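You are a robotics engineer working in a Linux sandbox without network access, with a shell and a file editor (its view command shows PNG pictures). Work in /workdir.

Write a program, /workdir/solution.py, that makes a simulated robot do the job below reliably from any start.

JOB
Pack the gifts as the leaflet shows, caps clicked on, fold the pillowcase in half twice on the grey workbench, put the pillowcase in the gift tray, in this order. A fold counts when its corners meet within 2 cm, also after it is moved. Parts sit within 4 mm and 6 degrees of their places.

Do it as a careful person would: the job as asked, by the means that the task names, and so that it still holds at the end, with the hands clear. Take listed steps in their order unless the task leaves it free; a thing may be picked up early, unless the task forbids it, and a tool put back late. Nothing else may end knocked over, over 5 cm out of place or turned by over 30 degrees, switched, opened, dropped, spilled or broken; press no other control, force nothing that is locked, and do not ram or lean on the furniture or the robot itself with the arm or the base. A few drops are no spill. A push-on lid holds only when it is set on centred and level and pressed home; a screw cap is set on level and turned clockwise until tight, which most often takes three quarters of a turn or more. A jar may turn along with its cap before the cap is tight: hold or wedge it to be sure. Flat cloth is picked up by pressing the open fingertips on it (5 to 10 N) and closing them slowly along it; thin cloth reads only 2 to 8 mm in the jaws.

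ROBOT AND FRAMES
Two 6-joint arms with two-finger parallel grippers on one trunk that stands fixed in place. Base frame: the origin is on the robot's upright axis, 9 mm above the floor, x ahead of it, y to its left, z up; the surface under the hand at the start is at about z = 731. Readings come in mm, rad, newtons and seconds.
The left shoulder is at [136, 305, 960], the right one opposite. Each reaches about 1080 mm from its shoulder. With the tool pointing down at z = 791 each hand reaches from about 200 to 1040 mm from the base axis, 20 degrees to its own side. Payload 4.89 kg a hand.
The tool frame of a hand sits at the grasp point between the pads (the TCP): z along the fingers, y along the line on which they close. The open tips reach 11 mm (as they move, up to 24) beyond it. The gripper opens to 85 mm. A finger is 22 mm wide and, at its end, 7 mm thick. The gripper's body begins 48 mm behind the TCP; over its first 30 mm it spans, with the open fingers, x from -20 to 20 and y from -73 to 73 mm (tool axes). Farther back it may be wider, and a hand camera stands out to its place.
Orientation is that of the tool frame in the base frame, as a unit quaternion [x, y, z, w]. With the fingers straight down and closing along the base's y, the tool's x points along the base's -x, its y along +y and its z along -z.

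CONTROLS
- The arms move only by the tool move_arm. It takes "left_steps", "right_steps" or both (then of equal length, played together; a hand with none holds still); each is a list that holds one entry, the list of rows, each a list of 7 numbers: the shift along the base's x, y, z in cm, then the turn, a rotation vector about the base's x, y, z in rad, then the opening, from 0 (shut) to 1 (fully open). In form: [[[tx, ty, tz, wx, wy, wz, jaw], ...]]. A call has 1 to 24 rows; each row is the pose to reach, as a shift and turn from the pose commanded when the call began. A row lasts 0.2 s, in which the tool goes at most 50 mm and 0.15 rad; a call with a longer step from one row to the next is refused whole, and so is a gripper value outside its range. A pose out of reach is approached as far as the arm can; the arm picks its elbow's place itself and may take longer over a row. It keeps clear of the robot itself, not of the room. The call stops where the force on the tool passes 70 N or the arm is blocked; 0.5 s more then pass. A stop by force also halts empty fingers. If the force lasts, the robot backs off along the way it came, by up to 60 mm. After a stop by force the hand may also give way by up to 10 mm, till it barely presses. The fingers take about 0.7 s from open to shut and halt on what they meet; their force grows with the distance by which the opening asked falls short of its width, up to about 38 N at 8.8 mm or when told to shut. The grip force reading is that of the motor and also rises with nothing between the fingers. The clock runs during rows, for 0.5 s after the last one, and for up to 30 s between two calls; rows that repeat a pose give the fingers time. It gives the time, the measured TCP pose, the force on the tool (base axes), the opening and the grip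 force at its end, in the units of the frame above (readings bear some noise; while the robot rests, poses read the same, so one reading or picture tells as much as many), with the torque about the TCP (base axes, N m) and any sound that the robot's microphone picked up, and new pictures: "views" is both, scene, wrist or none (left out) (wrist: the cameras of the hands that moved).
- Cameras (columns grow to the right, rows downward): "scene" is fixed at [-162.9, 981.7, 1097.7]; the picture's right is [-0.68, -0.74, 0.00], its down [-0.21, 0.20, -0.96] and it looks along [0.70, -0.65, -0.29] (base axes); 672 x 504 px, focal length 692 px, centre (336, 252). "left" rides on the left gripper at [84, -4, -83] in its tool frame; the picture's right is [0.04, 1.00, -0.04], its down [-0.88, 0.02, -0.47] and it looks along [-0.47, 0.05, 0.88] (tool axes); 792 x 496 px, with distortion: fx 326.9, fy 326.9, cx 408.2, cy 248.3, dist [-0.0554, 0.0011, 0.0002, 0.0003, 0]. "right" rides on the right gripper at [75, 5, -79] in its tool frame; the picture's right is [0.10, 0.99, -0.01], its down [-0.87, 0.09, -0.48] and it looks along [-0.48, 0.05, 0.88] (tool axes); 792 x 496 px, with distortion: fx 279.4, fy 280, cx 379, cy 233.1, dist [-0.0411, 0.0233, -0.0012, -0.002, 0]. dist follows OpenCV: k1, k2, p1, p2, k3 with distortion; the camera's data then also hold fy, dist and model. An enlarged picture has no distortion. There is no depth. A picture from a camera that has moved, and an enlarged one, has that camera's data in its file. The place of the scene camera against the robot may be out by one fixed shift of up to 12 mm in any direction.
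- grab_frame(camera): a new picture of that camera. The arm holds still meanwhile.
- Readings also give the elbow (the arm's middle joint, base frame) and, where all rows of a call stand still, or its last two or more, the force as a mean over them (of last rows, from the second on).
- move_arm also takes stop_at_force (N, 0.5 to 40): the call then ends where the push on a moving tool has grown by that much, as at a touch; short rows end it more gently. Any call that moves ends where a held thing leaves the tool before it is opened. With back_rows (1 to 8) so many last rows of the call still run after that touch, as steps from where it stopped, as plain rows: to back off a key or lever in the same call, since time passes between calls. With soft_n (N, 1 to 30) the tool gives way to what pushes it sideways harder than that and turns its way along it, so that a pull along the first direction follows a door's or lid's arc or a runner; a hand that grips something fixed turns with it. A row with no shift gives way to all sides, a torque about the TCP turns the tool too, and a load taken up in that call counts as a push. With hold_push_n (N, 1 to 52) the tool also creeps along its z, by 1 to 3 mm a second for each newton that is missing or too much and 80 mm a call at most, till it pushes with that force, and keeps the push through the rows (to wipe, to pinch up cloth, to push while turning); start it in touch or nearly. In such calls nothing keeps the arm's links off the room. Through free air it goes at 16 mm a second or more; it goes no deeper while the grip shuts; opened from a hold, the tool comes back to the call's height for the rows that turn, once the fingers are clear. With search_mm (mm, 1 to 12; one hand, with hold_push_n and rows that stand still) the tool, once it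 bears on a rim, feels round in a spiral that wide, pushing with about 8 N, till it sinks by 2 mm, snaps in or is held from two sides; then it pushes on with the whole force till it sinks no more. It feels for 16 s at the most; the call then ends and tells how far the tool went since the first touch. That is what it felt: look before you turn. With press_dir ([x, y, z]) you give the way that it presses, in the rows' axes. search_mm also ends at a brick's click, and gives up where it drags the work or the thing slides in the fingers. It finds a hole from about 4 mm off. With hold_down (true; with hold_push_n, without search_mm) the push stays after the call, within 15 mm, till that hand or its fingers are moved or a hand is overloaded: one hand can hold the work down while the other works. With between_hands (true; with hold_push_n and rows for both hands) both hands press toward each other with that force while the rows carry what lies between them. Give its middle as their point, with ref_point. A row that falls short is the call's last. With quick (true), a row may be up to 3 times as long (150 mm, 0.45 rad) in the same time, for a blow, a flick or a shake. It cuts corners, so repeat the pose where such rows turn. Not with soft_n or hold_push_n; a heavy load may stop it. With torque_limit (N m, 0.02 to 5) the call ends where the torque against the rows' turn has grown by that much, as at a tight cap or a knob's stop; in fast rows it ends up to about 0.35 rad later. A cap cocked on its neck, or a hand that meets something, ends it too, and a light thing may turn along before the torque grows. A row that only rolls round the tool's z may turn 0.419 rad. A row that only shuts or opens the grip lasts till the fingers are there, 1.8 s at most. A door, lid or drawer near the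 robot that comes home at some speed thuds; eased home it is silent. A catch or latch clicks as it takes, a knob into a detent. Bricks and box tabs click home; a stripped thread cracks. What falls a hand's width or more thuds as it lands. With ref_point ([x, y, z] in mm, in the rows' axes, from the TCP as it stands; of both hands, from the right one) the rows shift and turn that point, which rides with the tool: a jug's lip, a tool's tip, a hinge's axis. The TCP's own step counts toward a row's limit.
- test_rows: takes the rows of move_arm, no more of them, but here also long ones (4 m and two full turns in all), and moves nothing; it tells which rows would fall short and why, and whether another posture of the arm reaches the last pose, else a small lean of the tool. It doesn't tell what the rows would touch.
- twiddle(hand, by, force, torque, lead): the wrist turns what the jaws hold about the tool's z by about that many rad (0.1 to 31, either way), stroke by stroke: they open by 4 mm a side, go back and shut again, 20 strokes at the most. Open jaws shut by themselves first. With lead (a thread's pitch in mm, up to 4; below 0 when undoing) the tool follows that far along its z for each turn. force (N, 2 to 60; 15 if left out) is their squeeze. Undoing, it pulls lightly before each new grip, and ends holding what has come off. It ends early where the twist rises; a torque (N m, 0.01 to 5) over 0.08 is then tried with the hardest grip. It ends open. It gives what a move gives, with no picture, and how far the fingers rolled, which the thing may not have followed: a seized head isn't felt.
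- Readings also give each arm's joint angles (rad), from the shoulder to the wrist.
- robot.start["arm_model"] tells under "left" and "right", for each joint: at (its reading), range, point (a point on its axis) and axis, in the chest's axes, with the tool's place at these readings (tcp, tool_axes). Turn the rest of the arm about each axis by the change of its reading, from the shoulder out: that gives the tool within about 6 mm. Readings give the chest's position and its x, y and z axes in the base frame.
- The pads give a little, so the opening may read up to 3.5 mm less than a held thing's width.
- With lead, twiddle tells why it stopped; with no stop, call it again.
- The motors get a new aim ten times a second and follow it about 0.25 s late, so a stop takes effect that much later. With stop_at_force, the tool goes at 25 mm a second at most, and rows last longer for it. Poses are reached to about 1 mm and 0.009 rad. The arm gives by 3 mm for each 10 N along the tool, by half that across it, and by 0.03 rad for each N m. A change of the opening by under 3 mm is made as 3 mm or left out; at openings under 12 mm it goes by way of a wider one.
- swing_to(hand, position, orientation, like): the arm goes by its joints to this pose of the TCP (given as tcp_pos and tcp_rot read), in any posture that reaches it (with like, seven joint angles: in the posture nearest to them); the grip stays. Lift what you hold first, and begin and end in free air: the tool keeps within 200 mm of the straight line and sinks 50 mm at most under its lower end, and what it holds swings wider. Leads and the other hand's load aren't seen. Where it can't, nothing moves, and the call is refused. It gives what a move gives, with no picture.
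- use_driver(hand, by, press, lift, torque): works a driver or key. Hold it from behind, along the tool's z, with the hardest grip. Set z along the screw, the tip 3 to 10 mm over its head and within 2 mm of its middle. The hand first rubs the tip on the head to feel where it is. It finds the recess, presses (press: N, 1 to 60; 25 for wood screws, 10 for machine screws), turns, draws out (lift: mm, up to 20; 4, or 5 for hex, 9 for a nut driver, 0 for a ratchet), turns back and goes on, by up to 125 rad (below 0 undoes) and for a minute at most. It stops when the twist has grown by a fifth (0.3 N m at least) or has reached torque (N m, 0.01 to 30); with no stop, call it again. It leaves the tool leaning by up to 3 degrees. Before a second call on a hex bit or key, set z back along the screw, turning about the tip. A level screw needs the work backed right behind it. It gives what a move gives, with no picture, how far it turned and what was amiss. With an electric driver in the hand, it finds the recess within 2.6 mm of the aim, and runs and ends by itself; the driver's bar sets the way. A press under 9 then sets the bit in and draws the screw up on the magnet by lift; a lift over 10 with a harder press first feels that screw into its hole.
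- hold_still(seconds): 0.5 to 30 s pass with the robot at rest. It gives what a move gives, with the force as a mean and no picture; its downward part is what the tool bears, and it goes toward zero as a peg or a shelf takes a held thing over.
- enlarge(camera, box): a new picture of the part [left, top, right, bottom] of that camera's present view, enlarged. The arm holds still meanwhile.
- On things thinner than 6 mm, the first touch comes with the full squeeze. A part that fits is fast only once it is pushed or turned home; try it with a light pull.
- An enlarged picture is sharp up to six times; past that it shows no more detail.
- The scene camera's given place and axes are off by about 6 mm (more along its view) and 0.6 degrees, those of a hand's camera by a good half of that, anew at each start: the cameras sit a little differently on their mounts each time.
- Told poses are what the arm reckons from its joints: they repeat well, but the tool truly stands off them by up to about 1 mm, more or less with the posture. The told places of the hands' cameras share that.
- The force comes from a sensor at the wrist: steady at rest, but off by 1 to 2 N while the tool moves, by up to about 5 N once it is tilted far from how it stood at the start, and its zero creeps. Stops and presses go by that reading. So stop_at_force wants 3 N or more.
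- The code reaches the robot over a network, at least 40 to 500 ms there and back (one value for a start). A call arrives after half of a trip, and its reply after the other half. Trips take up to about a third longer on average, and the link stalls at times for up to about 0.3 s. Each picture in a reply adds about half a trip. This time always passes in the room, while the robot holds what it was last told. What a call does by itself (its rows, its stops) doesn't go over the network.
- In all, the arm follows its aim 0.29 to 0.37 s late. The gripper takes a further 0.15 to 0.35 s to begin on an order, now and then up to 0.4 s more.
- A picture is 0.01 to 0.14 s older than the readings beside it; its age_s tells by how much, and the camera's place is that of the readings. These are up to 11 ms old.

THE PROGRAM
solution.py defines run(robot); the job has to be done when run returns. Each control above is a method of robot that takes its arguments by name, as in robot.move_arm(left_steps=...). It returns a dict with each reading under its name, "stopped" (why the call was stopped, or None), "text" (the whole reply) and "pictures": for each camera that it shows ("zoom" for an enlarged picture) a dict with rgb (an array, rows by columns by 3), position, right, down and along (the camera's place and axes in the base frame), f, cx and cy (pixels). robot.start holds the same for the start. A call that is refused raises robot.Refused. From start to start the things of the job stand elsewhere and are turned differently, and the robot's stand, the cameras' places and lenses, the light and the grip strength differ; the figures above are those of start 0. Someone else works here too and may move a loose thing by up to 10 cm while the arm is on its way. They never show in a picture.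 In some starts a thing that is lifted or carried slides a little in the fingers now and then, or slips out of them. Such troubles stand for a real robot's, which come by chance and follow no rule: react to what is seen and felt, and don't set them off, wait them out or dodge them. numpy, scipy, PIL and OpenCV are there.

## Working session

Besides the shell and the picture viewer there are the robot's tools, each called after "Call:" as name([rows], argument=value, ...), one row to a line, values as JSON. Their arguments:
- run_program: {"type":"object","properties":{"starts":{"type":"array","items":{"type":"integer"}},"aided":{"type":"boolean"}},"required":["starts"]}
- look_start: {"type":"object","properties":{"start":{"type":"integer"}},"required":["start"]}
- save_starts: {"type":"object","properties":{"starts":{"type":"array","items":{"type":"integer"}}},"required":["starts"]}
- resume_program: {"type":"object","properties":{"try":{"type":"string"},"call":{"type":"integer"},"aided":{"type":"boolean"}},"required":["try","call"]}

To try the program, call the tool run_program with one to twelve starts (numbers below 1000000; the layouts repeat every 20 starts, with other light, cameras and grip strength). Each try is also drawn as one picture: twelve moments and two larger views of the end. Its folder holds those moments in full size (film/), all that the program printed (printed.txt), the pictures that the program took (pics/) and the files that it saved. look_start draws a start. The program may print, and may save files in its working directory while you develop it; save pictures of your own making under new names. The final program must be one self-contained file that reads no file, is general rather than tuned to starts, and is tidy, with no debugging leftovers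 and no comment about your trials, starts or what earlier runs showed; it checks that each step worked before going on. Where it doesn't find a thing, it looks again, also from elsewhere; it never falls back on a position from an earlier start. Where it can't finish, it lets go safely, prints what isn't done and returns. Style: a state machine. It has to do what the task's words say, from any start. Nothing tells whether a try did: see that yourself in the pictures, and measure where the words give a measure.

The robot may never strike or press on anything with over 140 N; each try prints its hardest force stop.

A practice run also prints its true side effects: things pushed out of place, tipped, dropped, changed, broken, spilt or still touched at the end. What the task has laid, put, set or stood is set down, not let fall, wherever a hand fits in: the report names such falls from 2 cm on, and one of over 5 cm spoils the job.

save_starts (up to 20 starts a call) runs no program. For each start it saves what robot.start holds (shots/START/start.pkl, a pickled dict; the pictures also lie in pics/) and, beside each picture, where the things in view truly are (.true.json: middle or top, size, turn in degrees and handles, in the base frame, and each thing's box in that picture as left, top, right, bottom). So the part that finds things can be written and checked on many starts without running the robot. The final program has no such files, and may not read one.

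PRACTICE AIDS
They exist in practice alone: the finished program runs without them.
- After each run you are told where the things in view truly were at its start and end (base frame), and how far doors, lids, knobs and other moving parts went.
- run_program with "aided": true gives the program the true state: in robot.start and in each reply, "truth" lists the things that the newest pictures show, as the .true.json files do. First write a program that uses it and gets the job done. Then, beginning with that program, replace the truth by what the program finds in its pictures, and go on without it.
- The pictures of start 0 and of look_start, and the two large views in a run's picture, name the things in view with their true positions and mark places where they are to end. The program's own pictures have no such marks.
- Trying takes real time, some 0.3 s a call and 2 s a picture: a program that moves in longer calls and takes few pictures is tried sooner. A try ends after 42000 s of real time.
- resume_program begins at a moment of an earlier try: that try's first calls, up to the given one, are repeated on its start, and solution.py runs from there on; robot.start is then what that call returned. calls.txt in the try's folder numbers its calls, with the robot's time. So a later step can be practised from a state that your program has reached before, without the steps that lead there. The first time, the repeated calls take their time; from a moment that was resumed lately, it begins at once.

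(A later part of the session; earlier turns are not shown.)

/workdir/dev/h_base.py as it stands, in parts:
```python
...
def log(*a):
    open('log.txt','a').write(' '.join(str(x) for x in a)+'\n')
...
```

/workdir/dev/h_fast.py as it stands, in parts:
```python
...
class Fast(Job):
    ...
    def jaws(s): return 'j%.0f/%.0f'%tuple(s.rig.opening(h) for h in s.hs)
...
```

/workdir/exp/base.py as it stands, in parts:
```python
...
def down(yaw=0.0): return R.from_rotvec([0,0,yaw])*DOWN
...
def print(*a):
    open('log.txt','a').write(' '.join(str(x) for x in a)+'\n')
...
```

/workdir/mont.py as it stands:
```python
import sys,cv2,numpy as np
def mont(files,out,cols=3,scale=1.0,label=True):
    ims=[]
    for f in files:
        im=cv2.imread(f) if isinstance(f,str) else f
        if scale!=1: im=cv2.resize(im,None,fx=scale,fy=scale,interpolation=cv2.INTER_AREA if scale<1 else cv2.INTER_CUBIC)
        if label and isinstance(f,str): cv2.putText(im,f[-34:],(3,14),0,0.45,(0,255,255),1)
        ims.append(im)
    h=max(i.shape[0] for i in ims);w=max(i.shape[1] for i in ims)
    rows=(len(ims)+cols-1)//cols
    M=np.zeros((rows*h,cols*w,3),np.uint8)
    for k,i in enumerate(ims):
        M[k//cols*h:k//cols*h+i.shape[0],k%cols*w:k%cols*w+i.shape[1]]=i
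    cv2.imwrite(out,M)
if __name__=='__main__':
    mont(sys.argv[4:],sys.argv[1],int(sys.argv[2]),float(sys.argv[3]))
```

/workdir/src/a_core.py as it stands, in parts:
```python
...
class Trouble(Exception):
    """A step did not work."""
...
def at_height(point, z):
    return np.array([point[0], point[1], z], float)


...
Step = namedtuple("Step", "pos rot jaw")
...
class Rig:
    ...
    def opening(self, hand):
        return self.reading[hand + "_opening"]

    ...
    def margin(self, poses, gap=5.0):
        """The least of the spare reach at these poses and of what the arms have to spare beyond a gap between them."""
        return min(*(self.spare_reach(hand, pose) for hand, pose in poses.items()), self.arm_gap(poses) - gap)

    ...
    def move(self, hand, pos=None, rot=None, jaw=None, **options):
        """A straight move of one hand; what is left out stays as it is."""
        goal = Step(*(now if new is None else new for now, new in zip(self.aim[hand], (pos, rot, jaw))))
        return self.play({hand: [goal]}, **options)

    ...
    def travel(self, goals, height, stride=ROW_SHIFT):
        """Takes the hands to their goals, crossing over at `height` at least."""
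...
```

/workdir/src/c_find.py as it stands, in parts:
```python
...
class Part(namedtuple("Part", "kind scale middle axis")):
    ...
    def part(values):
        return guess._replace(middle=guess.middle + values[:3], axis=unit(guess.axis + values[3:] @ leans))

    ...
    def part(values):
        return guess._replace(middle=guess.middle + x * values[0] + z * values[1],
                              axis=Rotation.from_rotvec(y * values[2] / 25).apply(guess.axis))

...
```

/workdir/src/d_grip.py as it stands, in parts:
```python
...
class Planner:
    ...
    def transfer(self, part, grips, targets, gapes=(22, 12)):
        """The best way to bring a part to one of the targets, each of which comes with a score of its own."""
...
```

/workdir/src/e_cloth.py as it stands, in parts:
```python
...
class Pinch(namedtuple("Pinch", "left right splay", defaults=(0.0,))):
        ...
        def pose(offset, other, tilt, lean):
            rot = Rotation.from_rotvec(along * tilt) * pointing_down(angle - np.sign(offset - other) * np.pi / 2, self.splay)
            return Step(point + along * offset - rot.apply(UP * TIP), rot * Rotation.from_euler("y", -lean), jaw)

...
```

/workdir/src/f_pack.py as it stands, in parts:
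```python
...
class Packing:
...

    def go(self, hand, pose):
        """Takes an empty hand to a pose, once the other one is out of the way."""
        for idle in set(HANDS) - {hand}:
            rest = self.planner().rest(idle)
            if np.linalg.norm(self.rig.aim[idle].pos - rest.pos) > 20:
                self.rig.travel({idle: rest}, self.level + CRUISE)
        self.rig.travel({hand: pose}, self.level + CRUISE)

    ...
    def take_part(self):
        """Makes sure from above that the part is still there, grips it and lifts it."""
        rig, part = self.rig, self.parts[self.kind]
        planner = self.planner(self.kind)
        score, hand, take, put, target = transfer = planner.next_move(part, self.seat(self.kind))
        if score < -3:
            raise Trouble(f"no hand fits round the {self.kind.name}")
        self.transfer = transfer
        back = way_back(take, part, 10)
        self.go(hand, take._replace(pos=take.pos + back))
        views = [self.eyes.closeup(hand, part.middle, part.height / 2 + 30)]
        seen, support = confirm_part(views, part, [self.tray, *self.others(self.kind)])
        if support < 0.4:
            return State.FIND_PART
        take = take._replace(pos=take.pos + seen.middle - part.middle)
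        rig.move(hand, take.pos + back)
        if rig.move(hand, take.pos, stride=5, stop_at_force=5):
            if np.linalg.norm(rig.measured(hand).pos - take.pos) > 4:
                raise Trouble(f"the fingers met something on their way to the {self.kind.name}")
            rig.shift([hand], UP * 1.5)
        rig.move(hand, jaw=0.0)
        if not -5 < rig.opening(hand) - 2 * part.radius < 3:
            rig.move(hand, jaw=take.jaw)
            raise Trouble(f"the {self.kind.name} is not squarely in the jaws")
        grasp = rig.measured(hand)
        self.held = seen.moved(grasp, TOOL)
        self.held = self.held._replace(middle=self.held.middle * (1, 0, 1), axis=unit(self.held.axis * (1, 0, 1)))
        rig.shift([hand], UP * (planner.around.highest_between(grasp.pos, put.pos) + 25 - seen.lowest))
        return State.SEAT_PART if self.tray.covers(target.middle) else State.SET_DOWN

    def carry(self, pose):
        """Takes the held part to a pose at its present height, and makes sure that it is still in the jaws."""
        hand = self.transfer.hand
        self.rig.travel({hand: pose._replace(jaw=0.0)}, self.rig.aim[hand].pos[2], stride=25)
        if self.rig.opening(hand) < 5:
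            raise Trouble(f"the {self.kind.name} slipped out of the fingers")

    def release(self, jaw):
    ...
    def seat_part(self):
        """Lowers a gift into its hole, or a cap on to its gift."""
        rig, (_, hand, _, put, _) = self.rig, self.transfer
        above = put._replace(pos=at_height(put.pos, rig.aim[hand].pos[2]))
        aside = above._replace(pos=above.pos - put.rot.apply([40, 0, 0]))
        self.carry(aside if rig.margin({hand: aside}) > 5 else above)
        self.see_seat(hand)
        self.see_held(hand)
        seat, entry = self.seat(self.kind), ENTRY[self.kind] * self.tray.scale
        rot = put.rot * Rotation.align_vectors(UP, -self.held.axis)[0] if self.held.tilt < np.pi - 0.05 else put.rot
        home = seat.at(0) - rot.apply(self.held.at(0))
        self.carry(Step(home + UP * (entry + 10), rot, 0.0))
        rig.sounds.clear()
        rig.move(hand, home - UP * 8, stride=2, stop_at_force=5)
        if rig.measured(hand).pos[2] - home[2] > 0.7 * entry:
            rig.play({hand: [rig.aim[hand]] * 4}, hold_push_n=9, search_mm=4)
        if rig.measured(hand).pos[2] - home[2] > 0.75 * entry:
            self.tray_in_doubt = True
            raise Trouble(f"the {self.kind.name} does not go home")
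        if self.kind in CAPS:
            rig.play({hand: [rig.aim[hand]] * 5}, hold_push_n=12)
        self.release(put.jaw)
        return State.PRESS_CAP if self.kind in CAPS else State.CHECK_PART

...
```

```bash
cd /workdir; cat src/c_sheet.py; cat dev/h_base.py dev/h_job.py; cat cl.sh sum.py
```

```text
# ---------------------------------------------------------------- finding the pillowcase

CLOTH_LENGTH, CLOTH_WIDTH = 410.0, 302.0


def pink(r, g, b):
    """Strong light bleaches the cloth, so less of its tint is asked for where the picture is bright."""
    least = 0.1 - 0.085 * ramp(r, np.log(215), np.log(255))
    return ramp(np.minimum(r - g, 1.5 * (b - g) + 0.25) / least, 0.6, 1.4)


def rosy(r, g, b):
    return r - 0.7 * g


def mauve(r, g, b):
    return 0.6 * r + 0.4 * b - 0.7 * g


def magenta(r, g, b):
    return 0.55 * r + 0.45 * b - g


class Sheet(namedtuple("Sheet", "corners folds")):
    """The pillowcase's outline on the level that it lies on, anticlockwise; the latest crease joins the first two corners."""

    SIZES = ((CLOTH_LENGTH, CLOTH_WIDTH), (CLOTH_LENGTH / 2 - 6, CLOTH_WIDTH + 6), (CLOTH_WIDTH / 2 + 3, CLOTH_LENGTH / 2 + 3))
    HEIGHTS = ((1, 1, 1, 1), (9, 2, 2, 2), (13, 5, 3, 3))

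    @classmethod
    def ideal(cls, centre, angle, folds):
        """A true rectangle whose latest crease lies towards `angle`."""
        halves = np.array([heading(angle), heading(angle + np.pi / 2)]) * np.c_[list(cls.SIZES[folds])] / 2
        return cls(centre + np.array([(1, -1), (1, 1), (-1, 1), (-1, -1)]) @ halves, folds)

    @classmethod
    def behind(cls, hem, folds):
        depth, width = cls.SIZES[folds]
        return cls.ideal(hem.at(-width / 2, depth / 2), hem.angle + np.pi / 2, folds)

    @property
    def hem(self):
        """The side by which the cloth is taken next: it runs from loose corners to the latest crease."""
        return Line(self.corners[3], bearing(self.middle(3) - self.middle(1)))

    @property
    def centre(self):
        return self.corners.mean(0)

    @property
    def angle(self):
        return bearing(self.middle(0) - self.middle(2))

    def middle(self, side):
        return (self.corners[side] + self.corners[side - 3]) / 2

    @property
    def size(self):
        return level_distance(self.middle(0), self.middle(2)), level_distance(self.middle(1), self.middle(3))

    @property
    def distortion(self):
        """How far the corners lie off those of a neat fold."""
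        return np.linalg.norm(self.corners - Sheet.ideal(self.centre, self.angle, self.folds).corners, axis=1).max()

    def inside(self, points):
        inward = [unit(np.cross(UP, self.corners[side - 3] - self.corners[side])) for side in range(4)]
        return np.min([(points - corner) @ normal for corner, normal in zip(self.corners, inward)], axis=0)

    def outline(self, count=24):
        return joined(stretch(self.corners[side] + UP * height, self.corners[side - 3] + UP * height, count)
                      for side, height in enumerate(self.HEIGHTS[self.folds]))

    def tips(self, flares, length=36.0):
        """The stubs of the edges next to the corners, each of which flares out by so much."""
        stubs = []
        for side, height in enumerate(self.HEIGHTS[self.folds]):
            start, end = self.corners[[side, side - 3]] + UP * height
            along = unit(end - start)
            first, last = np.outer(flares[2 * side:2 * side + 2], np.cross(along, UP))
            stubs += [stretch(start + along * 2, start + along * length + first, 10), stretch(end - along * length + last, end - along * 2, 10)]
        return joined(stubs)

    def shifted(self, shifts):
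        return self._replace(corners=self.corners + np.c_[np.reshape(shifts, (4, 2)), np.zeros(4)])


def spot_sheet(views, chart, shapes, turn):
    """The place on the chart that looks most like one of these sheets, shifted at will and turned by up to so many degrees."""
    pinkness = mosaic(views, chart, pink)
    best = (-np.inf, None)
    for shape, degrees in itertools.product(shapes, range(-turn, turn + 1, 3)):
        folds, angle = shape.folds, shape.angle + np.radians(degrees)
        around = Chart((0, 0, 0), chart.angle, (np.hypot(*Sheet.SIZES[folds]) + 70,) * 2, chart.cell).points()
        inside = Sheet.ideal(np.zeros(3), angle, folds).inside(around)
        cloth, rim = (inside > 0) * (0.2 + (inside < 25)), (inside < 0) & (inside > -20)
        match = cv2.filter2D(pinkness, -1, cloth / cloth.sum() - rim / rim.sum(), borderType=cv2.BORDER_CONSTANT)
        if match.max() > best[0]:
            best = (match.max(), Sheet.ideal(chart.place(cv2.minMaxLoc(match)[3]), angle, folds))
    return best[1]


def fit_sheet(views, guess, hiding=(), colour=rosy):
    """The outline fitted to the cloth's edges, and how well they bear it out."""
    def sheet(values):
        return guess.shifted(values[:8].reshape(4, 2) + values[8:])

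    values, support = fit_edges(views, lambda v, eye: sheet(v).outline(), np.zeros(10), (16, 12, 8, 5, 5), [3] * 8 + [20] * 2,
                                lambda v, eye, points: in_sight(eye, points, hiding), colour, 5.0)
    return sheet(values), support


def fit_corners(views, sheet):
    """The edges are wavy, so the corners are found best from the stubs next to them."""
    values, support = fit_edges(views, lambda v, eye: sheet.shifted(v[:8]).tips(v[8:]), np.zeros(16), (12, 9, 6, 4, 3, 2), [8] * 8 + [3] * 8,
                                colour=rosy, slack=2.0)
    return sheet.shifted(values[:8]), support


def find_sheet(views, guess, hiding=(), colour=rosy):
    """Finds the pillowcase near a guess, and makes sure that it has the shape that its folds should give it."""
    chart = Chart(guess.centre, guess.angle, np.add(guess.size, 300), 4)
    sheet, support = fit_sheet(views, spot_sheet(views, chart, [guess], 30), hiding, colour)
    if guess.folds < 2:
        sheet, support = fit_corners(views, sheet)
    if support < 0.4 or sheet.distortion > 25:
        raise Trouble("the pillowcase does not lie as it should")
    return sheet


def spot_corner(view, guess, within):
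    """The place near a guess where two edges of the cloth meet as they should."""
    chart = Chart(guess.point, guess.angle, (2 * within + 60,) * 2, 2)
    colour, seen = view.coarse.sample(chart.points(), view.coarse.layer(mauve))
    clear = ndimage.binary_erosion(seen, iterations=3)
    side, front = (np.clip(sign * ndimage.gaussian_filter(colour, 1.2, order, truncate=2.0), 0, 0.05) * clear
                   for sign, order in ((1, (1, 0)), (-1, (0, 1))))
    stub = np.r_[np.ones(12), 0, np.full(12, -0.5)] / 12
    match = np.maximum(ndimage.correlate1d(side, stub, axis=1), 0) * np.maximum(ndimage.convolve1d(front, stub, axis=0), 0)
    return guess._replace(point=chart.place(np.add(cv2.minMaxLoc(match[15:-15, 15:-15])[3], 15)))


def find_corner(view, guess, within=30.0, length=30.0):
    """Finds a corner of the cloth. It is given as the line along the edge that begins there, facing outwards."""
    rough = spot_corner(view, guess, within)

    def stubs(values, eye):
        corner = rough.moved(*values[:2])
        before, tip, after = corner.at(-length, values[2], 4), corner.at(up=4), corner.at(values[3], length, 4)
        return joined([stretch(before, tip, 16), stretch(tip, after, 16)])

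    values, support = fit_edges([view], stubs, np.zeros(4), (8, 6, 4, 3, 3), (8, 8, 2, 2), colour=mauve, slack=2.5)
    if support < 0.35:
        raise Trouble("a corner of the pillowcase is not where it should be")
    return rough.moved(*values[:2])


# ---- dev harness
import time
np.set_printoptions(precision=1, suppress=True, linewidth=170)
def log(*a):
    open('log.txt','a').write(' '.join(str(x) for x in a)+'\n')
class Watchdog(BaseException): pass
LIMIT=3000
class Spy:
    """wraps the robot: logs every call and keeps the truth"""
    def __init__(s,robot):
        s._r=robot; s.start=robot.start; s.Refused=robot.Refused; s.truth={}; s.n=0; s.t0=time.time(); s._take(robot.start); s.sc=robot.start['pictures'].get('scene')
    def _take(s,r):
        for t in r.get('truth') or []: s.truth[t['name']+('_top' if 'top' in t else '')]=t
    def __getattr__(s,name):
        f=getattr(s._r,name)
        def call(**kw):
            if time.time()-s.t0>LIMIT or s.n>1500: log('CL WATCHDOG'); raise Watchdog()
            r=f(**kw); s.n+=1; s.last=r; s._take(r)
            hs=[h for h in HANDS if h+'_steps' in kw or kw.get('hand')==h] or (HANDS if name=='hold_still' else [])
            if 'left_tcp_pos' in r:
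                opt={k:v for k,v in kw.items() if not k.endswith('_steps')}
                extra={k:v for k,v in r.items() if not k.startswith(('left_tcp','right_tcp','left_con','right_con','left_wr','right_wr','left_op','right_op','left_gr','right_gr','left_jo','right_jo','left_el','right_el','left_mean','right_mean','left joints','right joints','chest','stopped')) and k not in('text','pictures','truth','time_s','stopped','arm_model')}
                log(f"  [{s.n}] t={r['time_s']} real={time.time()-s.t0:.0f}",opt or '',*[f"{h[0]}:{r[h+'_tcp_pos']} F{r[h+'_contact_force']} T{r[h+'_wrist_torque']} o{r[h+'_opening']} g{r[h+'_gripper_force']}" for h in hs],(r['stopped'] or '')[11:90],extra or '')
            return r
        return call
    def scene_zoom(s,p,half):
        if s.sc is None: s.sc=s.grab_frame(camera='scene')['pictures']['scene']
        c=s.sc; d=np.array(p)-c['position']; z=d@c['along']
        u=c['cx']+c['f']*(d@c['right'])/z; v=c['cy']+c['f']*(d@c['down'])/z; k=half*c['f']/z
        return s.enlarge(camera='scene',box=[int(b) for b in (max(0,u-k),max(0,v-k*.75),min(671,u+k),min(503,v+k*.75))])
    def corners(s): return np.array(s.truth['pillowcase']['own_corners'])
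    def rep(s,tag,o,angle,at=None,half=160,cam=None):
        if cam: s.grab_frame(camera=cam)
        else: s.scene_zoom(o if at is None else at,half)
        t=heading(angle); C=s.corners(); v=np.cross(UP,t); T=s.truth['pillowcase']
        D=np.linalg.norm(C[:,None]-C[None],axis=2)
        log('CL',tag,' '.join('(%d %d %d)'%(round((c-o)@t),round((c-o)@v),round(c[2]-o[2])) for c in C),'top',round(T['top_z']-o[2]),'open',T['lies_open'],'d03 %d d12 %d max %d'%(D[0,3],D[1,2],D.max()))

import pickle,traceback,os
LIMIT=7000; SKIP=False
def ticket():
    for k in range(99):
        try: os.mkdir('/tmp/ticket/%d'%k); return k
        except FileExistsError: pass
def pts(Q): return ' '.join('%d,%d'%(round(q[0]),round(q[1])) for q in Q)
class Dev(Job):
    def __init__(s,robot):
        s.spy=Spy(robot); super().__init__(s.spy); s.D=[]; s.tag='start'; s.i=ticket(); view=s.eyes.view; s.last=''
        def keep(hand,p):
            m=s.rig.measured(hand); q=dict(p); q['jpg']=cv2.imencode('.jpg',q.pop('rgb'),[1,97,cv2.IMWRITE_JPEG_SAMPLING_FACTOR,cv2.IMWRITE_JPEG_SAMPLING_FACTOR_444])[1]
            s.D.append(dict(tag=s.tag,kind=s.kind and s.kind.name,n=s.spy.n,hand=hand,pic=q,tcp=m.pos,rot=m.rot.as_quat(),jaw=m.jaw,truth=dict(s.spy.truth),zoom=p.get('dist') is None,tray=s.tray and tuple(s.tray),
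                            sheet=s.sheet and tuple(s.sheet),parts={k.name:(v.middle,v.axis) for k,v in s.parts.items() if v},held=s.held and (s.held.middle,s.held.axis)))
            return view(hand,p)
        s.eyes.view=keep
        for st in State:
            if hasattr(s,st.name.lower()): setattr(s,st.name.lower(),s.wrapped(st,getattr(s,st.name.lower())))
        def err(p):
            t=s.spy.truth.get(p.kind.name)
            if p.height<1: return 'hole'
            return '%s e%s t%.0f/%s'%(p.kind.name,p.middle-t['centre'],np.degrees(p.tilt),t['tilt']) if t else '%s at %s tilt %.0f'%(p.kind.name,p.middle,np.degrees(p.tilt))
        s.err=err
        for n in ('spot_part','confirm_part','fit_held'): s.watch(n,lambda r,n=n:log('TR  ',n[:4],(err(r[0]) if r[0] else 'none')+' sc %.2f'%r[1]))
        s.watch('fit_tray',lambda r:(log('FT',r[0].centre,'%.2f'%r[1]),s.tag=='LAY_IN_TRAY' and log('CL t%.2f/%.0f'%(r[1],level_distance(r[0].centre,s.tray.centre)))))
        def sup(r): s.sup=r[1]; log('FS',r[0].centre,'%.2f d%.0f'%(r[1],r[0].distortion))
        s.watch('fit_sheet',sup); s.watch('fit_corners',sup); s.watch('find_sheet',s.report); s.watch('find_corner',s.corner); s.watch('fit_edges',lambda r:setattr(s,'fe',r[1]))
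    def watch(s,name,show):
        f=globals()[name]
        def g(*a,**k):
            r=f(*a,**k); show(r); return r
        globals()[name]=g
    def gap(s):
        C=s.spy.corners(); return np.linalg.norm(C[:,None]-C[None],axis=2).max()
    def aided(s): return 'pillowcase' in s.spy.truth
    def report(s,sh):
        text='s%.2f d%.0f %.0fx%.0f'%(s.sup,sh.distortion,*sh.size)
        if s.aided():
            C=s.spy.corners(); A=np.array([-heading(sh.angle),heading(sh.angle+np.pi/2)]).T
            if sh.folds==0: text='e'+pts([(sh.centre-C.mean(0))@A])+' '+text[:5]
            if sh.folds==1: text=pts((C[:2]-C[:1:-1])@A)+' '+text[:9]
            if sh.folds==2: text='G%.0f (%s)'%(s.gap(),text)
        log('CL','F%d'%sh.folds if s.tag[0]!='C' else 'END',text)
    def corner(s,c):
        if s.fe<.55: log('CL weak corner',s.tag[:4],'%.2f'%s.fe)
        if s.aided():
            O=c.offsets(s.spy.corners()).T; log('CC',s.tag[:4],'%.2f'%s.fe,pts([o for o in O if np.hypot(*o[:2])<60]) or 'none', '@'+pts([s.edge.offsets(c.point)]))
    def true_edge(s):
        b=s.spy.truth['grey workbench_top']; N=s.edge.angle; N=N+wrap(4*(np.radians(b['yaw'])-N))/4; return Line(np.array(b['top'])+heading(N)*b['size'][1]/2,N)
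    def find_cloth(s):
        r=super().find_cloth()
        if s.aided(): T=s.true_edge(); o=s.edge.offsets(T.point); log('CL edge %.1f %.1fdeg z%.1f'%(-o[0],np.degrees(wrap(s.edge.angle-T.angle)),-o[2]))
        return r
    def wrapped(s,st,f):
        def g():
            s.tag=st.name; log('TR',st.name,s.kind and s.kind.name,'n',s.spy.n)
            try: new=f()
            except Trouble as e: log('TR TROUBLE',e); s.kind or log('CL TROUBLE',st.name,str(e)[:60]); raise
            if st is State.TAKE_PART and s.transfer: log('TR   plan %.1f'%s.transfer.score,s.transfer.hand,s.transfer.target.middle)
            if st is State.CHECK_PART: log('TR   ->',new.name,s.err(s.parts[s.kind]),len(s.clicked))
            return new
        return g
    def lift(s,move):
        log('CL j%.0f/%.0f'%(s.rig.opening('left'),s.rig.opening('right'))+(' %d %.2f %.1f %.2f %.2f'%move[2:] if s.tag=='LAY_IN_TRAY' else ' %.1f'%move.tilt if s.tag=='FOLD_TWICE' else ''))
        super().lift(move)
    def spot_parts(s,*a):
        if not SKIP: super().spot_parts(*a)
    def choose_part(s):
        if SKIP: s.packed=set(GIFTS+CAPS); s.place_tray(s.tray)
        if len(s.packed)==5: log('CL x%.2f'%s.tray.scale)
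        return super().choose_part()
def run(robot):
    s=Dev(robot)
    try: s.work()
    except Exception: log('TR EXC',traceback.format_exc()); log('CL EXC',traceback.format_exc()[-200:].replace('\n',' '))
    finally:
        import resource; log('RSS',resource.getrusage(0).ru_maxrss//1024,'cpu',time.process_time())
        pickle.dump(dict(D=s.D,truth=s.spy.truth,cams={h:(c.mount,c.cast) for h,c in s.eyes.cameras.items()}),open('pack.pkl','wb'))
#!/bin/bash
cd /workdir; for d in runs/$1_start${3:-*}; do echo "${d##*start}: $(grep -hE "^C[L$2]" $d/log.txt | sed 's/^C. //' | tr '\n' '|')"; done
import sys,glob,re
import numpy as np
for d in sorted(glob.glob(f'/workdir/runs/{sys.argv[1]}*')):
    L=[l[3:].rstrip() for l in open(d+'/log.txt') if l.startswith('TR')]
    out=[]; st=''
    for l in L:
        for a in ('lavender ',' bottle','sleep balm ','pillow ','white spray ','balm '): l=l.replace(a,'')
        l=re.sub(' +',' ',l)
        if l.startswith(('TROUBLE','EXC')): out.append(f'[{st}: {l[8:60]}]')
        elif l[0]!=' ':
            st=l
            if l.startswith(('SEARCH','FIND_TRAY','GIVE')): out.append(l)
        elif l.startswith(' tray'): out.append(l[:-9])
        elif l.startswith(' ->') and 'CHOOSE' not in l: out.append(l)
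        elif l.startswith(' plan') and float(l.split()[1])<4: out.append(f'({st}{l[:11]})')
        elif m:=re.search(r'e\[(.*)\] t(\d+)/(\d+) sc (.*)',l):
            e=np.array(m[1].split(),float); dt=abs(int(m[2])-int(m[3])); dt=min(dt,abs(180-int(m[2])-int(m[3]))) if re.search('lid|cap',l) else dt
            if np.hypot(*e[:2])>2.5 or abs(e[2])>3.5 or dt>5 or float(m[4])<(0.45 if st.startswith('SURVEY') or 'fit_' in l else 0.58): out.append(f'({st.split()[0]} n{st.split()[-1]}{l})')
        elif 'hole' in l and float(l.split()[-1])<0.7 or 'none' in l: out.append(f'({st}{l})')
    print(d[-9:],'last:',st,*out)
```

```bash
cd /workdir; grep -n "TR" runs/057_start4011/log.txt | head -30; sed -n 25,75p runs/057_start4011/log.txt | cut -c1-230
```

```text
1:TR SURVEY None n 0
16:TR   spot pillow mist bottle e[ 1.9  7.1 -0.5] t13/0 sc 0.26
17:TR   spot sleep balm jar e[-2.9  2.7  0.3] t15/0 sc 0.40
18:TR   spot lavender oil bottle e[-1.5 -0.3  1.9] t1/0 sc 0.44
19:TR   spot balm lid e[-1.2  0.1  0.9] t1/0 sc 0.78
20:TR   spot white spray cap e[  27.6 -308.4  -15.1] t89/0 sc 0.24
21:TR CHOOSE_PART None n 29
22:TR FIND_PART lavender oil bottle n 29
26:TR   spot lavender oil bottle e[-0.9  0.3  1.6] t0/0 sc 0.76
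27:TR TAKE_PART lavender oil bottle n 38
29:TR   conf lavender oil bottle e[-0.   0.5  1.5] t0/0 sc 0.77
34:TR   plan 10.3 left [698.  -72.  767.8]
35:TR SET_DOWN lavender oil bottle n 44
41:TR TAKE_PART lavender oil bottle n 49
44:TR   conf lavender oil bottle e[-0.2  1.  -0.2] t0/0 sc 0.78
49:TR   plan 10.3 right [ 877.  -266.2  771.8]
50:TR SEAT_PART lavender oil bottle n 56
52:TR   conf hole sc 0.81
53:TR   fit_ lavender oil bottle e[ 9.7  2.  32.3] t0/6 sc 0.35
57:TR TROUBLE the lavender oil bottle does not go home
58:TR RECOVER_PART lavender oil bottle n 62
60:TR SET_DOWN lavender oil bottle n 63
65:TR FIND_TRAY lavender oil bottle n 67
70:TR CHOOSE_PART lavender oil bottle n 73
71:TR FIND_PART lavender oil bottle n 73
75:TR   spot lavender oil bottle e[-0.6  1.1  0.7] t89/90 sc 0.77
76:TR TAKE_PART lavender oil bottle n 82
79:TR   conf lavender oil bottle e[ 1.4 -0.2  0.7] t89/90 sc 0.84
84:TR   plan 10.3 left [594.  328.  744.6]
85:TR SET_DOWN lavender oil bottle n 89
  [36] t=109.3 real=325  l:[590.7, 407.9, 967.4] F[0.1, 1.1, -0.1] T[-0.15, 0.03, 0.04] o85.3 g0.1  
TR   spot lavender oil bottle e[-0.9  0.3  1.6] t0/0 sc 0.76
TR TAKE_PART lavender oil bottle n 38
  [39] t=117.7 real=334  l:[602.7, 485.9, 850.0] F[0.1, 0.0, 0.1] T[-0.03, 0.01, 0.02] o51.2 g0.0  
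TR   conf lavender oil bottle e[-0.   0.5  1.5] t0/0 sc 0.77
  [41] t=119.5 real=336  l:[603.7, 486.4, 850.1] F[0.0, 0.1, 0.2] T[-0.04, 0.0, 0.02] o51.2 g0.1  
  [42] t=123.4 real=338 {'stop_at_force': 5} l:[604.2, 486.5, 777.6] F[0.0, 0.0, 0.3] T[-0.02, 0.01, 0.03] o51.2 g0.1  
  [43] t=125.9 real=339  l:[604.1, 486.5, 777.5] F[-0.2, 0.1, 0.2] T[-0.03, 0.01, 0.03] o29.3 g19.7  
  [44] t=127.5 real=341  l:[603.7, 486.5, 899.4] F[0.3, 0.1, -0.7] T[-0.03, 0.05, 0.01] o29.3 g20.0  
TR   plan 10.3 left [698.  -72.  767.8]
TR SET_DOWN lavender oil bottle n 44
  [45] t=133.3 real=346  l:[694.1, -48.7, 898.8] F[0.4, 0.2, -0.4] T[-0.07, 0.08, 0.02] o29.3 g19.6  
  [46] t=136.0 real=348  l:[697.7, -72.1, 788.8] F[0.0, 0.2, -0.2] T[-0.03, 0.0, 0.02] o29.3 g19.5  
  [47] t=139.6 real=350 {'stop_at_force': 4} l:[698.0, -72.1, 768.9] F[0.1, 0.0, 0.9] T[0.0, 0.04, 0.03] o29.3 g19.5 row 13 (left hand): the force on the tool changed by as much as was asked; the  
  [48] t=141.3 real=351  l:[698.0, -72.1, 768.9] F[0.1, 0.0, 0.3] T[-0.01, 0.02, 0.03] o51.9 g0.2  
  [49] t=143.2 real=352  l:[697.7, -71.9, 857.3] F[0.4, 0.5, -0.3] T[-0.08, 0.05, 0.01] o51.9 g0.0  
TR TAKE_PART lavender oil bottle n 49
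  [50] t=148.6 real=356  l:[379.8, 539.5, 1029.1] F[0.2, -0.2, 0.2] T[0.02, 0.02, 0.0] o85.3 g0.0  
  [51] t=153.8 real=358  r:[698.0, -72.3, 839.1] F[0.2, 0.0, 0.4] T[-0.01, 0.04, 0.01] o51.2 g0.1  
TR   conf lavender oil bottle e[-0.2  1.  -0.2] t0/0 sc 0.78
  [53] t=155.6 real=360  r:[698.4, -70.8, 839.2] F[-0.1, 0.0, 0.4] T[-0.01, -0.02, 0.01] o51.2 g0.0  
  [54] t=159.2 real=362 {'stop_at_force': 5} r:[697.9, -71.0, 775.4] F[0.1, 0.0, 0.4] T[0.0, 0.01, 0.02] o51.2 g0.0  
  [55] t=161.4 real=363  r:[697.9, -71.0, 775.3] F[0.1, 0.3, 0.4] T[-0.03, 0.02, 0.02] o28.8 g19.6  
  [56] t=162.8 real=364  r:[698.0, -70.9, 837.6] F[0.6, 0.3, -0.5] T[-0.05, 0.08, 0.0] o28.8 g19.8  
TR   plan 10.3 right [ 877.  -266.2  771.8]
TR SEAT_PART lavender oil bottle n 56
  [57] t=167.0 real=368  r:[915.2, -255.9, 838.5] F[-0.8, 0.3, 2.5] T[-0.02, 0.05, 0.0] o17.6 g20.1  
TR   conf hole sc 0.81
TR   fit_ lavender oil bottle e[ 9.7  2.  32.3] t0/6 sc 0.35
  [60] t=171.0 real=373  r:[888.4, -265.2, 828.0] F[8.4, 5.1, 33.9] T[0.05, 0.03, -0.04] o18.1 g19.3  
  [61] t=172.6 real=374 {'stop_at_force': 5} r:[889.1, -266.0, 828.0] F[0.2, 1.3, 2.9] T[0.0, 0.11, -0.01] o18.1 g20.4 row 4 (right hand): the force on the tool changed by as much as was asked; the  
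  [62] t=190.1 real=394 {'hold_push_n': 9, 'search_mm': 4} r:[892.1, -262.9, 823.2] F[1.2, 2.4, 6.0] T[0.06, 0.16, -0.07] o17.6 g19.7  {'the right tool went since the first touch': [2.6, 3.1, -4.7]}
TR TROUBLE the lavender oil bottle does not go home
TR RECOVER_PART lavender oil bottle n 62
  [63] t=192.3 real=397  r:[891.6, -263.7, 931.4] F[0.4, 0.3, -0.4] T[-0.05, 0.04, 0.01] o17.6 g19.9  
TR SET_DOWN lavender oil bottle n 63
  [64] t=197.8 real=403  r:[701.1, -71.0, 808.6] F[4.0, 1.1, 21.7] T[-0.13, 0.25, 0.01] o18.1 g20.1  
  [65] t=199.2 real=405 {'stop_at_force': 4} r:[701.5, -71.0, 808.5] F[0.8, 0.3, 2.4] T[-0.02, 0.09, 0.0] o18.1 g19.7 row 3 (right hand): the force on the tool changed by as much as was asked; the  
  [66] t=201.0 real=406  r:[701.3, -71.0, 808.6] F[0.4, 0.0, 0.2] T[0.0, 0.05, 0.0] o51.2 g0.1  
  [67] t=202.8 real=407  r:[701.5, -71.1, 887.2] F[0.3, 0.3, -0.2] T[-0.04, 0.02, -0.01] o51.2 g0.0  
TR FIND_TRAY lavender oil bottle n 67
  [68] t=206.9 real=410  r:[723.8, -110.7, 983.7] F[-0.2, 0.8, -1.0] T[-0.12, -0.05, -0.02] o85.3 g0.0  
  [70] t=211.6 real=413  r:[667.1, -252.6, 983.5] F[1.4, 2.0, 0.5] T[-0.29, 0.24, -0.05] o85.3 g0.0  
  [72] t=216.4 real=416  r:[788.4, -345.3, 983.5] F[1.1, -0.1, 1.2] T[-0.06, 0.19, 0.04] o85.3 g0.1  
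FT [ 742.5 -228.8  729.9] 0.53
TR CHOOSE_PART lavender oil bottle n 73
TR FIND_PART lavender oil bottle n 73
  [74] t=222.8 real=420  r:[643.5, -16.4, 957.1] F[0.7, 0.8, -0.5] T[-0.11, 0.06, -0.04] o85.3 g0.1  
  [77] t=228.1 real=425  r:[629.2, -109.3, 957.3] F[1.5, 1.8, 0.4] T[-0.28, 0.28, -0.03] o85.3 g0.1  
  [80] t=233.3 real=429  r:[716.0, -148.4, 956.7] F[0.6, 0.0, 1.7] T[-0.11, 0.1, 0.03] o85.3 g0.1  
TR   spot lavender oil bottle e[-0.6  1.1  0.7] t89/90 sc 0.77
```

```bash
cd /workdir; cat dev/pk.py; ls runs/*/pack.pkl | sed 's/_start.*//' | uniq -c; du -sh runs; df -h . | tail -1; nproc
```

```text
import pickle,glob,numpy as np,cv2,sys
sys.path.insert(0,'/workdir')
from mont import mont
np.set_printoptions(precision=1, suppress=True, linewidth=170)
for _f in sorted(glob.glob('/workdir/src/[a-z]_*.py')): exec(compile(open(_f).read(),_f,'exec'))
KINDS={k.name:k for k in GIFTS+CAPS}
def loadrun(pat,sel=lambda x:True):
    d=pickle.load(open(sorted(glob.glob(f'/workdir/runs/{pat}/pack.pkl'))[-1],'rb')); cams={h:Camera() for h in HANDS}; V=[]
    for h,(m,c) in d['cams'].items(): cams[h].mount,cams[h].cast=m,c
    for x in d['D']:
        if sel(x):
            p=dict(x['pic']); p['rgb']=cv2.imdecode(p['jpg'],1)
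            v=View(p,Step(x['tcp'],Rotation.from_quat(x['rot']),x['jaw']),cams[x['hand']]); v.x=x; V.append(v)
    return d,V
def draw(v,pts,img=None,col=(0,255,0)):
    img=v.rgb[...,::-1].copy() if img is None else img
    for q in v.project(pts): cv2.circle(img,tuple((q*16).astype(int)),24,col,-1,cv2.LINE_AA,4)
    return img
def sheet(imgs,cols,scale,out='v/a.jpg'):
    h,w=max(i.shape[0] for i in imgs),max(i.shape[1] for i in imgs); rows=-(-len(imgs)//cols); S=np.zeros((rows*h,cols*w,3),np.uint8)
    for k,i in enumerate(imgs): S[k//cols*h:k//cols*h+i.shape[0],k%cols*w:k%cols*w+i.shape[1]]=i
    cv2.imwrite('/workdir/'+out,cv2.resize(S,None,fx=scale,fy=scale,interpolation=cv2.INTER_AREA),[1,90])
      2 runs/029
      3 runs/030
      8 runs/031
     10 runs/032
     10 runs/033
     12 runs/035
     12 runs/036
     12 runs/037
     12 runs/038
     12 runs/039
     12 runs/040
     12 runs/041
      8 runs/042
     12 runs/043
     12 runs/044
     12 runs/045
     12 runs/046
     12 runs/048
      2 runs/049
      2 runs/050
      4 runs/051
      6 runs/052
      4 runs/053
      4 runs/054
      4 runs/055
      6 runs/056
     12 runs/057
7.8G	runs
/dev/vda        252G  9.3G   72G  12% /
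2
```

```bash
cd /workdir; cat > dev/t19.py <<'E'
import glob,re,numpy as np
rows=[]
for f in sorted(glob.glob('/workdir/runs/0[3-5]*/log.txt')):
    for l in open(f):
        if l.startswith('TR   fit_'):
            m=re.search(r'fit_ (.*) e\[(.*)\] t(\d+)/(\d+) sc (.*)',l)
            if m: rows.append((f.split('/')[3],m[1],np.array(m[2].split(),float),int(m[3]),int(m[4]),float(m[5])))
for k in sorted({r[1] for r in rows}):
    R=[r for r in rows if r[1]==k]; s=np.array([r[5] for r in R])
    print(k,len(R),np.quantile(s,[0,.05,.1,.25,.5]).round(2))
    for r in R:
        if abs(r[2][2])>4 or r[5]<.45 or r[4]%180>3: print('   ',r[0],*r[2:])
E
python3 dev/t19.py; grep -c "left the tool" runs/0[3-5]*/log.txt | grep -v ":0" | tr '\n' ' '
```

```text
balm lid 24 [0.78 0.85 0.86 0.89 0.92]
lavender oil bottle 30 [0.35 0.4  0.45 0.47 0.5 ]
    031_start2018 [ 0.6 -0.3  0.2] 0 0 0.4
    057_start4008 [ 0.6 -0.  -0.2] 1 0 0.41
    057_start4011 [ 9.7  2.  32.3] 0 6 0.35
pillow mist bottle 24 [0.61 0.63 0.65 0.68 0.7 ]
sleep balm jar 28 [0.7  0.7  0.71 0.75 0.78]
white spray cap 22 [0.44 0.45 0.46 0.47 0.52]
    057_start4019 [ 0.5 -0.1 -0.9] 0 0 0.44
runs/030_start2002/log.txt:1 runs/030_start2013/log.txt:2 runs/030_start2019/log.txt:1 runs/031_start2002/log.txt:1 runs/031_start2005/log.txt:1 runs/031_start2008/log.txt:1 runs/031_start2009/log.txt:1 runs/031_start2018/log.txt:1 runs/031_start2019/log.txt:3 runs/036_start10/log.txt:1 runs/036_start12/log.txt:1 runs/036_start16/log.txt:1 runs/036_start3/log.txt:1 runs/036_start6/log.txt:1 runs/037_start0/log.txt:2 runs/039_start1/log.txt:1 runs/040_start4/log.txt:1 runs/044_start13/log.txt:1 runs/057_start4001/log.txt:1 runs/057_start4009/log.txt:3 runs/057_start4013/log.txt:1 
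```

```bash
cd /workdir; python3 - <<'E'
import re
p='src/f_pack.py'; s=open(p).read()
s=s.replace('''        """Takes the held part to a pose at its present height, and makes sure that it is still in the jaws."""
        hand = self.transfer.hand
        self.rig.travel({hand: pose._replace(jaw=0.0)}, self.rig.aim[hand].pos[2], stride=25)
        if self.rig.opening(hand) < 5:
            raise Trouble(f"the {self.kind.name} slipped out of the fingers")
''','''        """Takes the held part to a pose. It may have slid in the fingers, so the hand feels its way down."""
        rig, hand = self.rig, self.transfer.hand
        height = max(rig.aim[hand].pos[2], pose.pos[2])
        rig.travel({hand: Step(at_height(pose.pos, height), pose.rot, 0.0)}, height, stride=25)
        if height > pose.pos[2] + 1:
            rig.move(hand, pose.pos, stride=4, stop_at_force=7)
        if rig.opening(hand) < 5:
            raise Trouble(f"the {self.kind.name} slipped out of the fingers")
''')
s=s.replace('''        self.carry(aside if rig.margin({hand: aside}) > 5 else above)
''','''        self.carry(aside if rig.margin({hand: aside}) > 5 else above)
        if not self.grips(hand, self.held):
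            raise Trouble(f"the {self.kind.name} has slid in the fingers")
''')
s=s.replace('''        if not -5 < rig.opening(hand) - 2 * part.radius < 3:
''','''        if not self.grips(hand, part):
''')
s=s.replace('''    def go(self, hand, pose):''','''    def grips(self, hand, part):
        """Whether the jaws are as wide as the body of this part."""
        return -5 < self.rig.opening(hand) - 2 * part.radius < 3

    def go(self, hand, pose):''')
open(p,'w').write(s)
E
./cl.sh 057 C | cut -c1-900
```

```text
4001: x0.94|edge 3.9 -0.2deg z-0.4|F0 e-1,-1 s0.98|j2/2|F1 0,-1 -2,0 s0.69 d12|SLID 0.99 0,-1 -1,-1 @-48,379|SLID 0.96 0,0 -1,-1 @-47,378|TAKE 0.99 -2,4 -2,4 @27,398|j2/2 -0.6|FOLD 1.00 -9,30 0,1 3,3 -9,30 @-220,393|FOLD 0.98 none @-229,590|FOLD 0.99 -7,15 -1,1 3,3 -7,15 @-220,391|FOLD 0.96 none @-234,589|F2 G6 (s0.83 d12 150x198)|SLID 0.87 -4,3 -3,2 1,3 -4,-1 @-220,389|SLID 0.88 -4,4 -3,3 1,3 -4,0 @-220,388|TAKE 0.93 -5,5 -5,3 -2,5 -6,1 @28,422|j4/6 182 0.50 0.1 0.30 0.00|t0.60/2|t0.60/2|END G8 (s0.79 d7 148x205)|
4003: x1.06|edge 5.6 0.3deg z-1.4|F0 e-1,0 s0.99|j2/2|F1 1,-1 -3,0 s0.84 d12|SLID 0.99 -1,1 -2,2 @-31,317|SLID 0.94 -2,2 -3,3 @-31,316|TAKE 0.98 -3,6 -3,7 @24,311|j2/2 -0.6|FOLD 1.00 -2,36 -3,0 1,1 -3,36 @-222,314|FOLD 0.98 none @-230,512|FOLD 0.98 -7,19 -4,0 0,0 -8,18 @-222,313|FOLD 0.99 none @-233,515|F2 G6 (s0.86 d12 149x202)|SLID 0.99 -6,2 -5,0 -1,1 -6,0 @-222,312|SLID 0.98 -6,3 -6,1 -1,1 -7,1 @-223,311|TAKE 0.97 -5,10 -7,7 -3,8 -6,8 @25,337|j5/6 195 0.50 0.1 0.15 0.00|t0.57/3|t0.57/3|END G7 (s0.86 d7 149x202)|
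4005: x1.09|edge 4.8 0.1deg z-0.6|F0 e-1,0 s0.94|j2/2|F1 2,1 -2,1 s0.67 d8 |SLID 0.96 -1,1 -1,3 @-33,291|SLID 0.93 -2,2 -1,4 @-33,291|TAKE 0.96 -3,4 -3,6 @29,288|j2/3 -0.6|FOLD 0.90 -6,28 -1,1 2,4 -7,27 @-218,287|FOLD 0.97 none @-225,484|FOLD 0.99 -8,12 -1,2 1,4 -10,12 @-217,285|FOLD 0.98 none @-232,484|F2 G11 (s0.78 d11 149x199)|SLID 0.76 -5,4 -2,7 0,8 -8,1 @-221,283|SLID 0.76 -5,4 -2,7 0,8 -7,1 @-221,283|TAKE 0.82 -3,4 -4,6 -1,7 -8,0 @28,318|j5/7 195 0.50 0.2 0.00 0.00|t0.52/3|t0.52/3|END G11 (s0.78 d3 152x205)|
4008: x1.00|edge 4.2 -0.1deg z-0.3|F0 e-1,0 s0.99|j3/2|F1 2,0 -2,0 s0.80 d6 |SLID 0.97 -1,0 0,2 @-32,284|SLID 0.93 -1,1 -1,3 @-32,283|TAKE 0.99 -2,4 -2,5 @27,279|j2/2 -0.6|FOLD 0.95 -6,27 -4,1 0,3 -9,26 @-218,277|FOLD 0.98 none @-224,473|FOLD 0.94 -8,14 -6,2 -1,3 -11,13 @-219,275|FOLD 0.96 none @-224,469|F2 G13 (s0.76 d10 150x199)|SLID 0.87 1,8 -1,11 2,14 -2,1 @-227,278|SLID 0.88 2,8 -1,11 2,14 -2,1 @-227,278|TAKE 0.85 2,10 -4,12 0,15 -3,3 @28,303|j5/5 195 0.50 0.1 0.00 0.00|t0.56/2|t0.56/2|END G12 (s0.77 d7 151x206)|
4009: x1.07|edge 4.0 -0.3deg z0.2|F0 e-2,1 s0.98|j3/2|F1 2,1 -2,0 s0.75 d9 |SLID 0.97 -1,0 0,2 @-34,264|SLID 0.92 -2,1 -1,3 @-34,263|TAKE 0.95 -2,4 -2,6 @27,261|j2/3 -0.4|FOLD 0.96 -4,38 -2,1 1,4 -7,36 @-221,260|FOLD 0.92 none @-226,456|FOLD 0.96 -8,20 -4,1 0,4 -11,19 @-222,258|FOLD 0.99 none @-228,458|F2 G16 (s0.78 d10 151x198)|SLID 0.84 1,7 1,13 4,16 -3,1 @-234,262|SLID 0.83 2,7 1,13 5,16 -2,1 @-234,263|TAKE 0.75 -1,9 -5,15 -1,18 -7,3 @30,287|j5/5 195 0.95 0.2 0.30 0.00|t0.33/1|t0.33/1|END G11 (s0.77 d11 149x205)|
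4010: x0.98|edge 4.8 0.3deg z-0.6|F0 e-1,-1 s0.98|j3/2|F1 1,0 -2,1 s0.67 d9 |SLID 0.98 -2,-1 -2,0 @-32,285|SLID 0.93 -2,0 -2,1 @-31,284|TAKE 0.99 -3,4 -2,4 @26,280|j2/3 -0.6|FOLD 0.97 -1,36 0,1 3,2 -4,34 @-223,281|FOLD 0.92 none @-227,474|FOLD 0.97 -6,18 -1,1 1,3 -8,16 @-223,278|FOLD 0.98 none @-233,480|F2 G9 (s0.84 d13 149x199)|SLID 0.81 -5,5 -2,5 1,7 -6,0 @-225,276|SLID 0.82 -5,5 -2,5 1,6 -5,0 @-224,276|TAKE 0.95 -4,8 -6,4 -3,5 -8,0 @25,305|j5/6 194 0.50 0.1 0.00 0.00|t0.57/0|t0.57/0|END G9 (s0.75 d7 155x204)|
4011: x0.95|edge 5.3 -0.2deg z-1.1|F0 e0,0 s0.99|j3/3|F1 -3,-2 -5,-4 s0.64 d15|SLID 0.99 -1,1 -3,-2 @-48,368|SLID 0.98 -1,0 -3,-3 @-47,370|TAKE 0.98 -7,4 -6,1 @28,386|j3/2 -0.4|FOLD 1.00 -10,39 -2,3 4,1 -8,37 @-221,379|FOLD 0.99 none @-232,578|FOLD 0.99 -5,20 -3,2 3,1 -3,19 @-220,378|FOLD 1.00 none @-233,575|F2 G7 (s0.85 d13 147x201)|SLID 0.99 -3,2 -5,1 0,-1 0,-1 @-219,377|SLID 1.00 -3,3 -5,1 0,0 0,0 @-219,377|TAKE 0.93 -6,7 -11,6 -8,4 -5,3 @29,405|j6/8 185 0.50 0.1 0.00 0.00|t0.49/5|t0.48/5|END G12 (s0.79 d7 149x200)|
4013: x1.07|edge 4.9 -0.0deg z-0.2|F0 e-1,0 s0.99|j2/2|F1 1,-2 -2,-2 s0.71 d11|SLID 0.99 0,0 -2,1 @-47,352|SLID 1.00 0,1 -2,3 @-47,350|TAKE 0.99 -3,5 -5,5 @30,374|j3/3 -0.6|FOLD 0.93 -9,28 -2,0 2,3 -10,26 @-218,370|FOLD 0.95 none @-227,566|FOLD 0.94 -8,14 -3,1 1,3 -9,12 @-218,369|FOLD 0.96 none @-227,563|F2 G11 (s0.73 d9 149x199)|SLID 0.75 -4,5 -4,8 0,9 -7,1 @-225,367|SLID 0.73 -5,5 -4,8 0,9 -7,1 @-226,367|TAKE 0.82 -5,6 -7,9 -2,10 -9,1 @28,401|j5/7 195 0.50 0.2 0.00 0.00|t0.62/1|t0.62/1|END G12 (s0.78 d4 153x207)|
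4015: x0.93|edge 4.1 -0.0deg z-0.9|F0 e-1,0 s0.98|j3/2|F1 2,0 -2,0 s0.80 d11|SLID 0.98 -2,0 -2,2 @-33,287|SLID 0.94 -2,1 -2,3 @-33,287|TAKE 0.99 -4,4 -3,6 @27,284|j2/2 -0.6|FOLD 0.93 -4,35 -1,1 2,2 -6,33 @-221,283|FOLD 0.99 none @-228,482|FOLD 0.94 -8,18 -2,1 0,2 -11,17 @-221,282|FOLD 0.95 none @-229,486|F2 G9 (s0.83 d15 147x199)|SLID 0.81 -5,4 -3,5 0,5 -7,0 @-222,280|SLID 0.81 -5,4 -3,5 0,6 -7,0 @-223,281|TAKE 0.98 -5,6 -6,5 -4,6 -7,2 @25,309|j4/7 181 0.50 0.1 0.00 0.00|t0.66/1|t0.66/1|END G6 (s0.78 d7 151x201)|
4016: x0.96|edge 3.6 0.4deg z0.2|F0 e-1,0 s0.99|j3/2|F1 0,-1 -2,0 s0.74 d9 |SLID 0.99 0,0 -1,-1 @-33,281|SLID 0.97 -1,0 -2,-1 @-33,281|TAKE 0.99 -3,4 -4,3 @29,274|j3/3 -0.6|FOLD 0.90 -4,30 -1,1 1,2 -3,29 @-218,274|FOLD 0.98 none @-222,472|FOLD 0.99 -5,15 -1,2 1,3 -6,14 @-219,273|FOLD 0.97 none @-227,474|F2 G6 (s0.86 d12 150x198)|SLID 0.95 -3,2 -2,2 0,3 -3,0 @-218,271|SLID 0.95 -3,3 -1,2 0,3 -2,1 @-219,271|TAKE 0.94 -3,6 -4,3 -2,4 -4,2 @28,301|j4/7 187 0.50 0.1 0.00 0.00|t0.61/2|t0.61/2|END G8 (s0.79 d7 151x203)|
4017: x1.03|edge 3.2 0.1deg z-0.6|F0 e-2,-1 s0.97|j3/3|F1 1,1 -2,2 s0.71 d12|SLID 0.96 -2,-1 -1,0 @-30,310|SLID 0.89 -3,0 -2,1 @-29,309|TAKE 0.99 -2,2 -1,3 @26,306|j2/3 -0.6|FOLD 0.93 1,34 1,1 4,2 -1,33 @-221,307|FOLD 0.99 none @-225,503|FOLD 0.98 -5,16 -1,2 3,3 -7,16 @-221,305|FOLD 0.99 none @-233,507|F2 G7 (s0.84 d12 149x199)|SLID 0.90 -4,3 -3,1 1,3 -5,-1 @-221,301|SLID 0.93 -4,3 -3,0 1,3 -5,-1 @-220,301|TAKE 0.89 1,4 1,1 4,4 -1,1 @22,334|j5/6 195 0.50 0.1 0.00 0.00|t0.62/1|t0.62/1|END G7 (s0.83 d7 149x206)|
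4019: x0.94|edge 6.6 0.1deg z-1.1|F0 e0,0 s0.98|j2/2|F1 1,-1 -2,-1 s0.72 d11|SLID 0.99 -1,2 -2,3 @-32,355|SLID 0.99 -1,1 -2,2 @-33,356|TAKE 0.98 -4,5 -5,6 @28,350|j3/3 -0.6|FOLD 0.97 -1,30 -1,1 2,2 -3,30 @-220,352|FOLD 0.97 none @-224,551|FOLD 0.99 -5,14 -2,1 1,2 -6,14 @-220,352|FOLD 0.97 none @-227,551|F2 G6 (s0.76 d10 151x200)|SLID 0.87 -4,1 -4,4 -1,4 -5,0 @-222,349|SLID 0.87 -4,1 -3,4 0,4 -5,0 @-222,350|TAKE 0.96 -5,3 -7,5 -3,5 -6,1 @27,381|j5/7 183 0.50 0.1 0.00 0.00|t0.57/1|t0.57/1|END G7 (s0.79 d6 151x207)|
```

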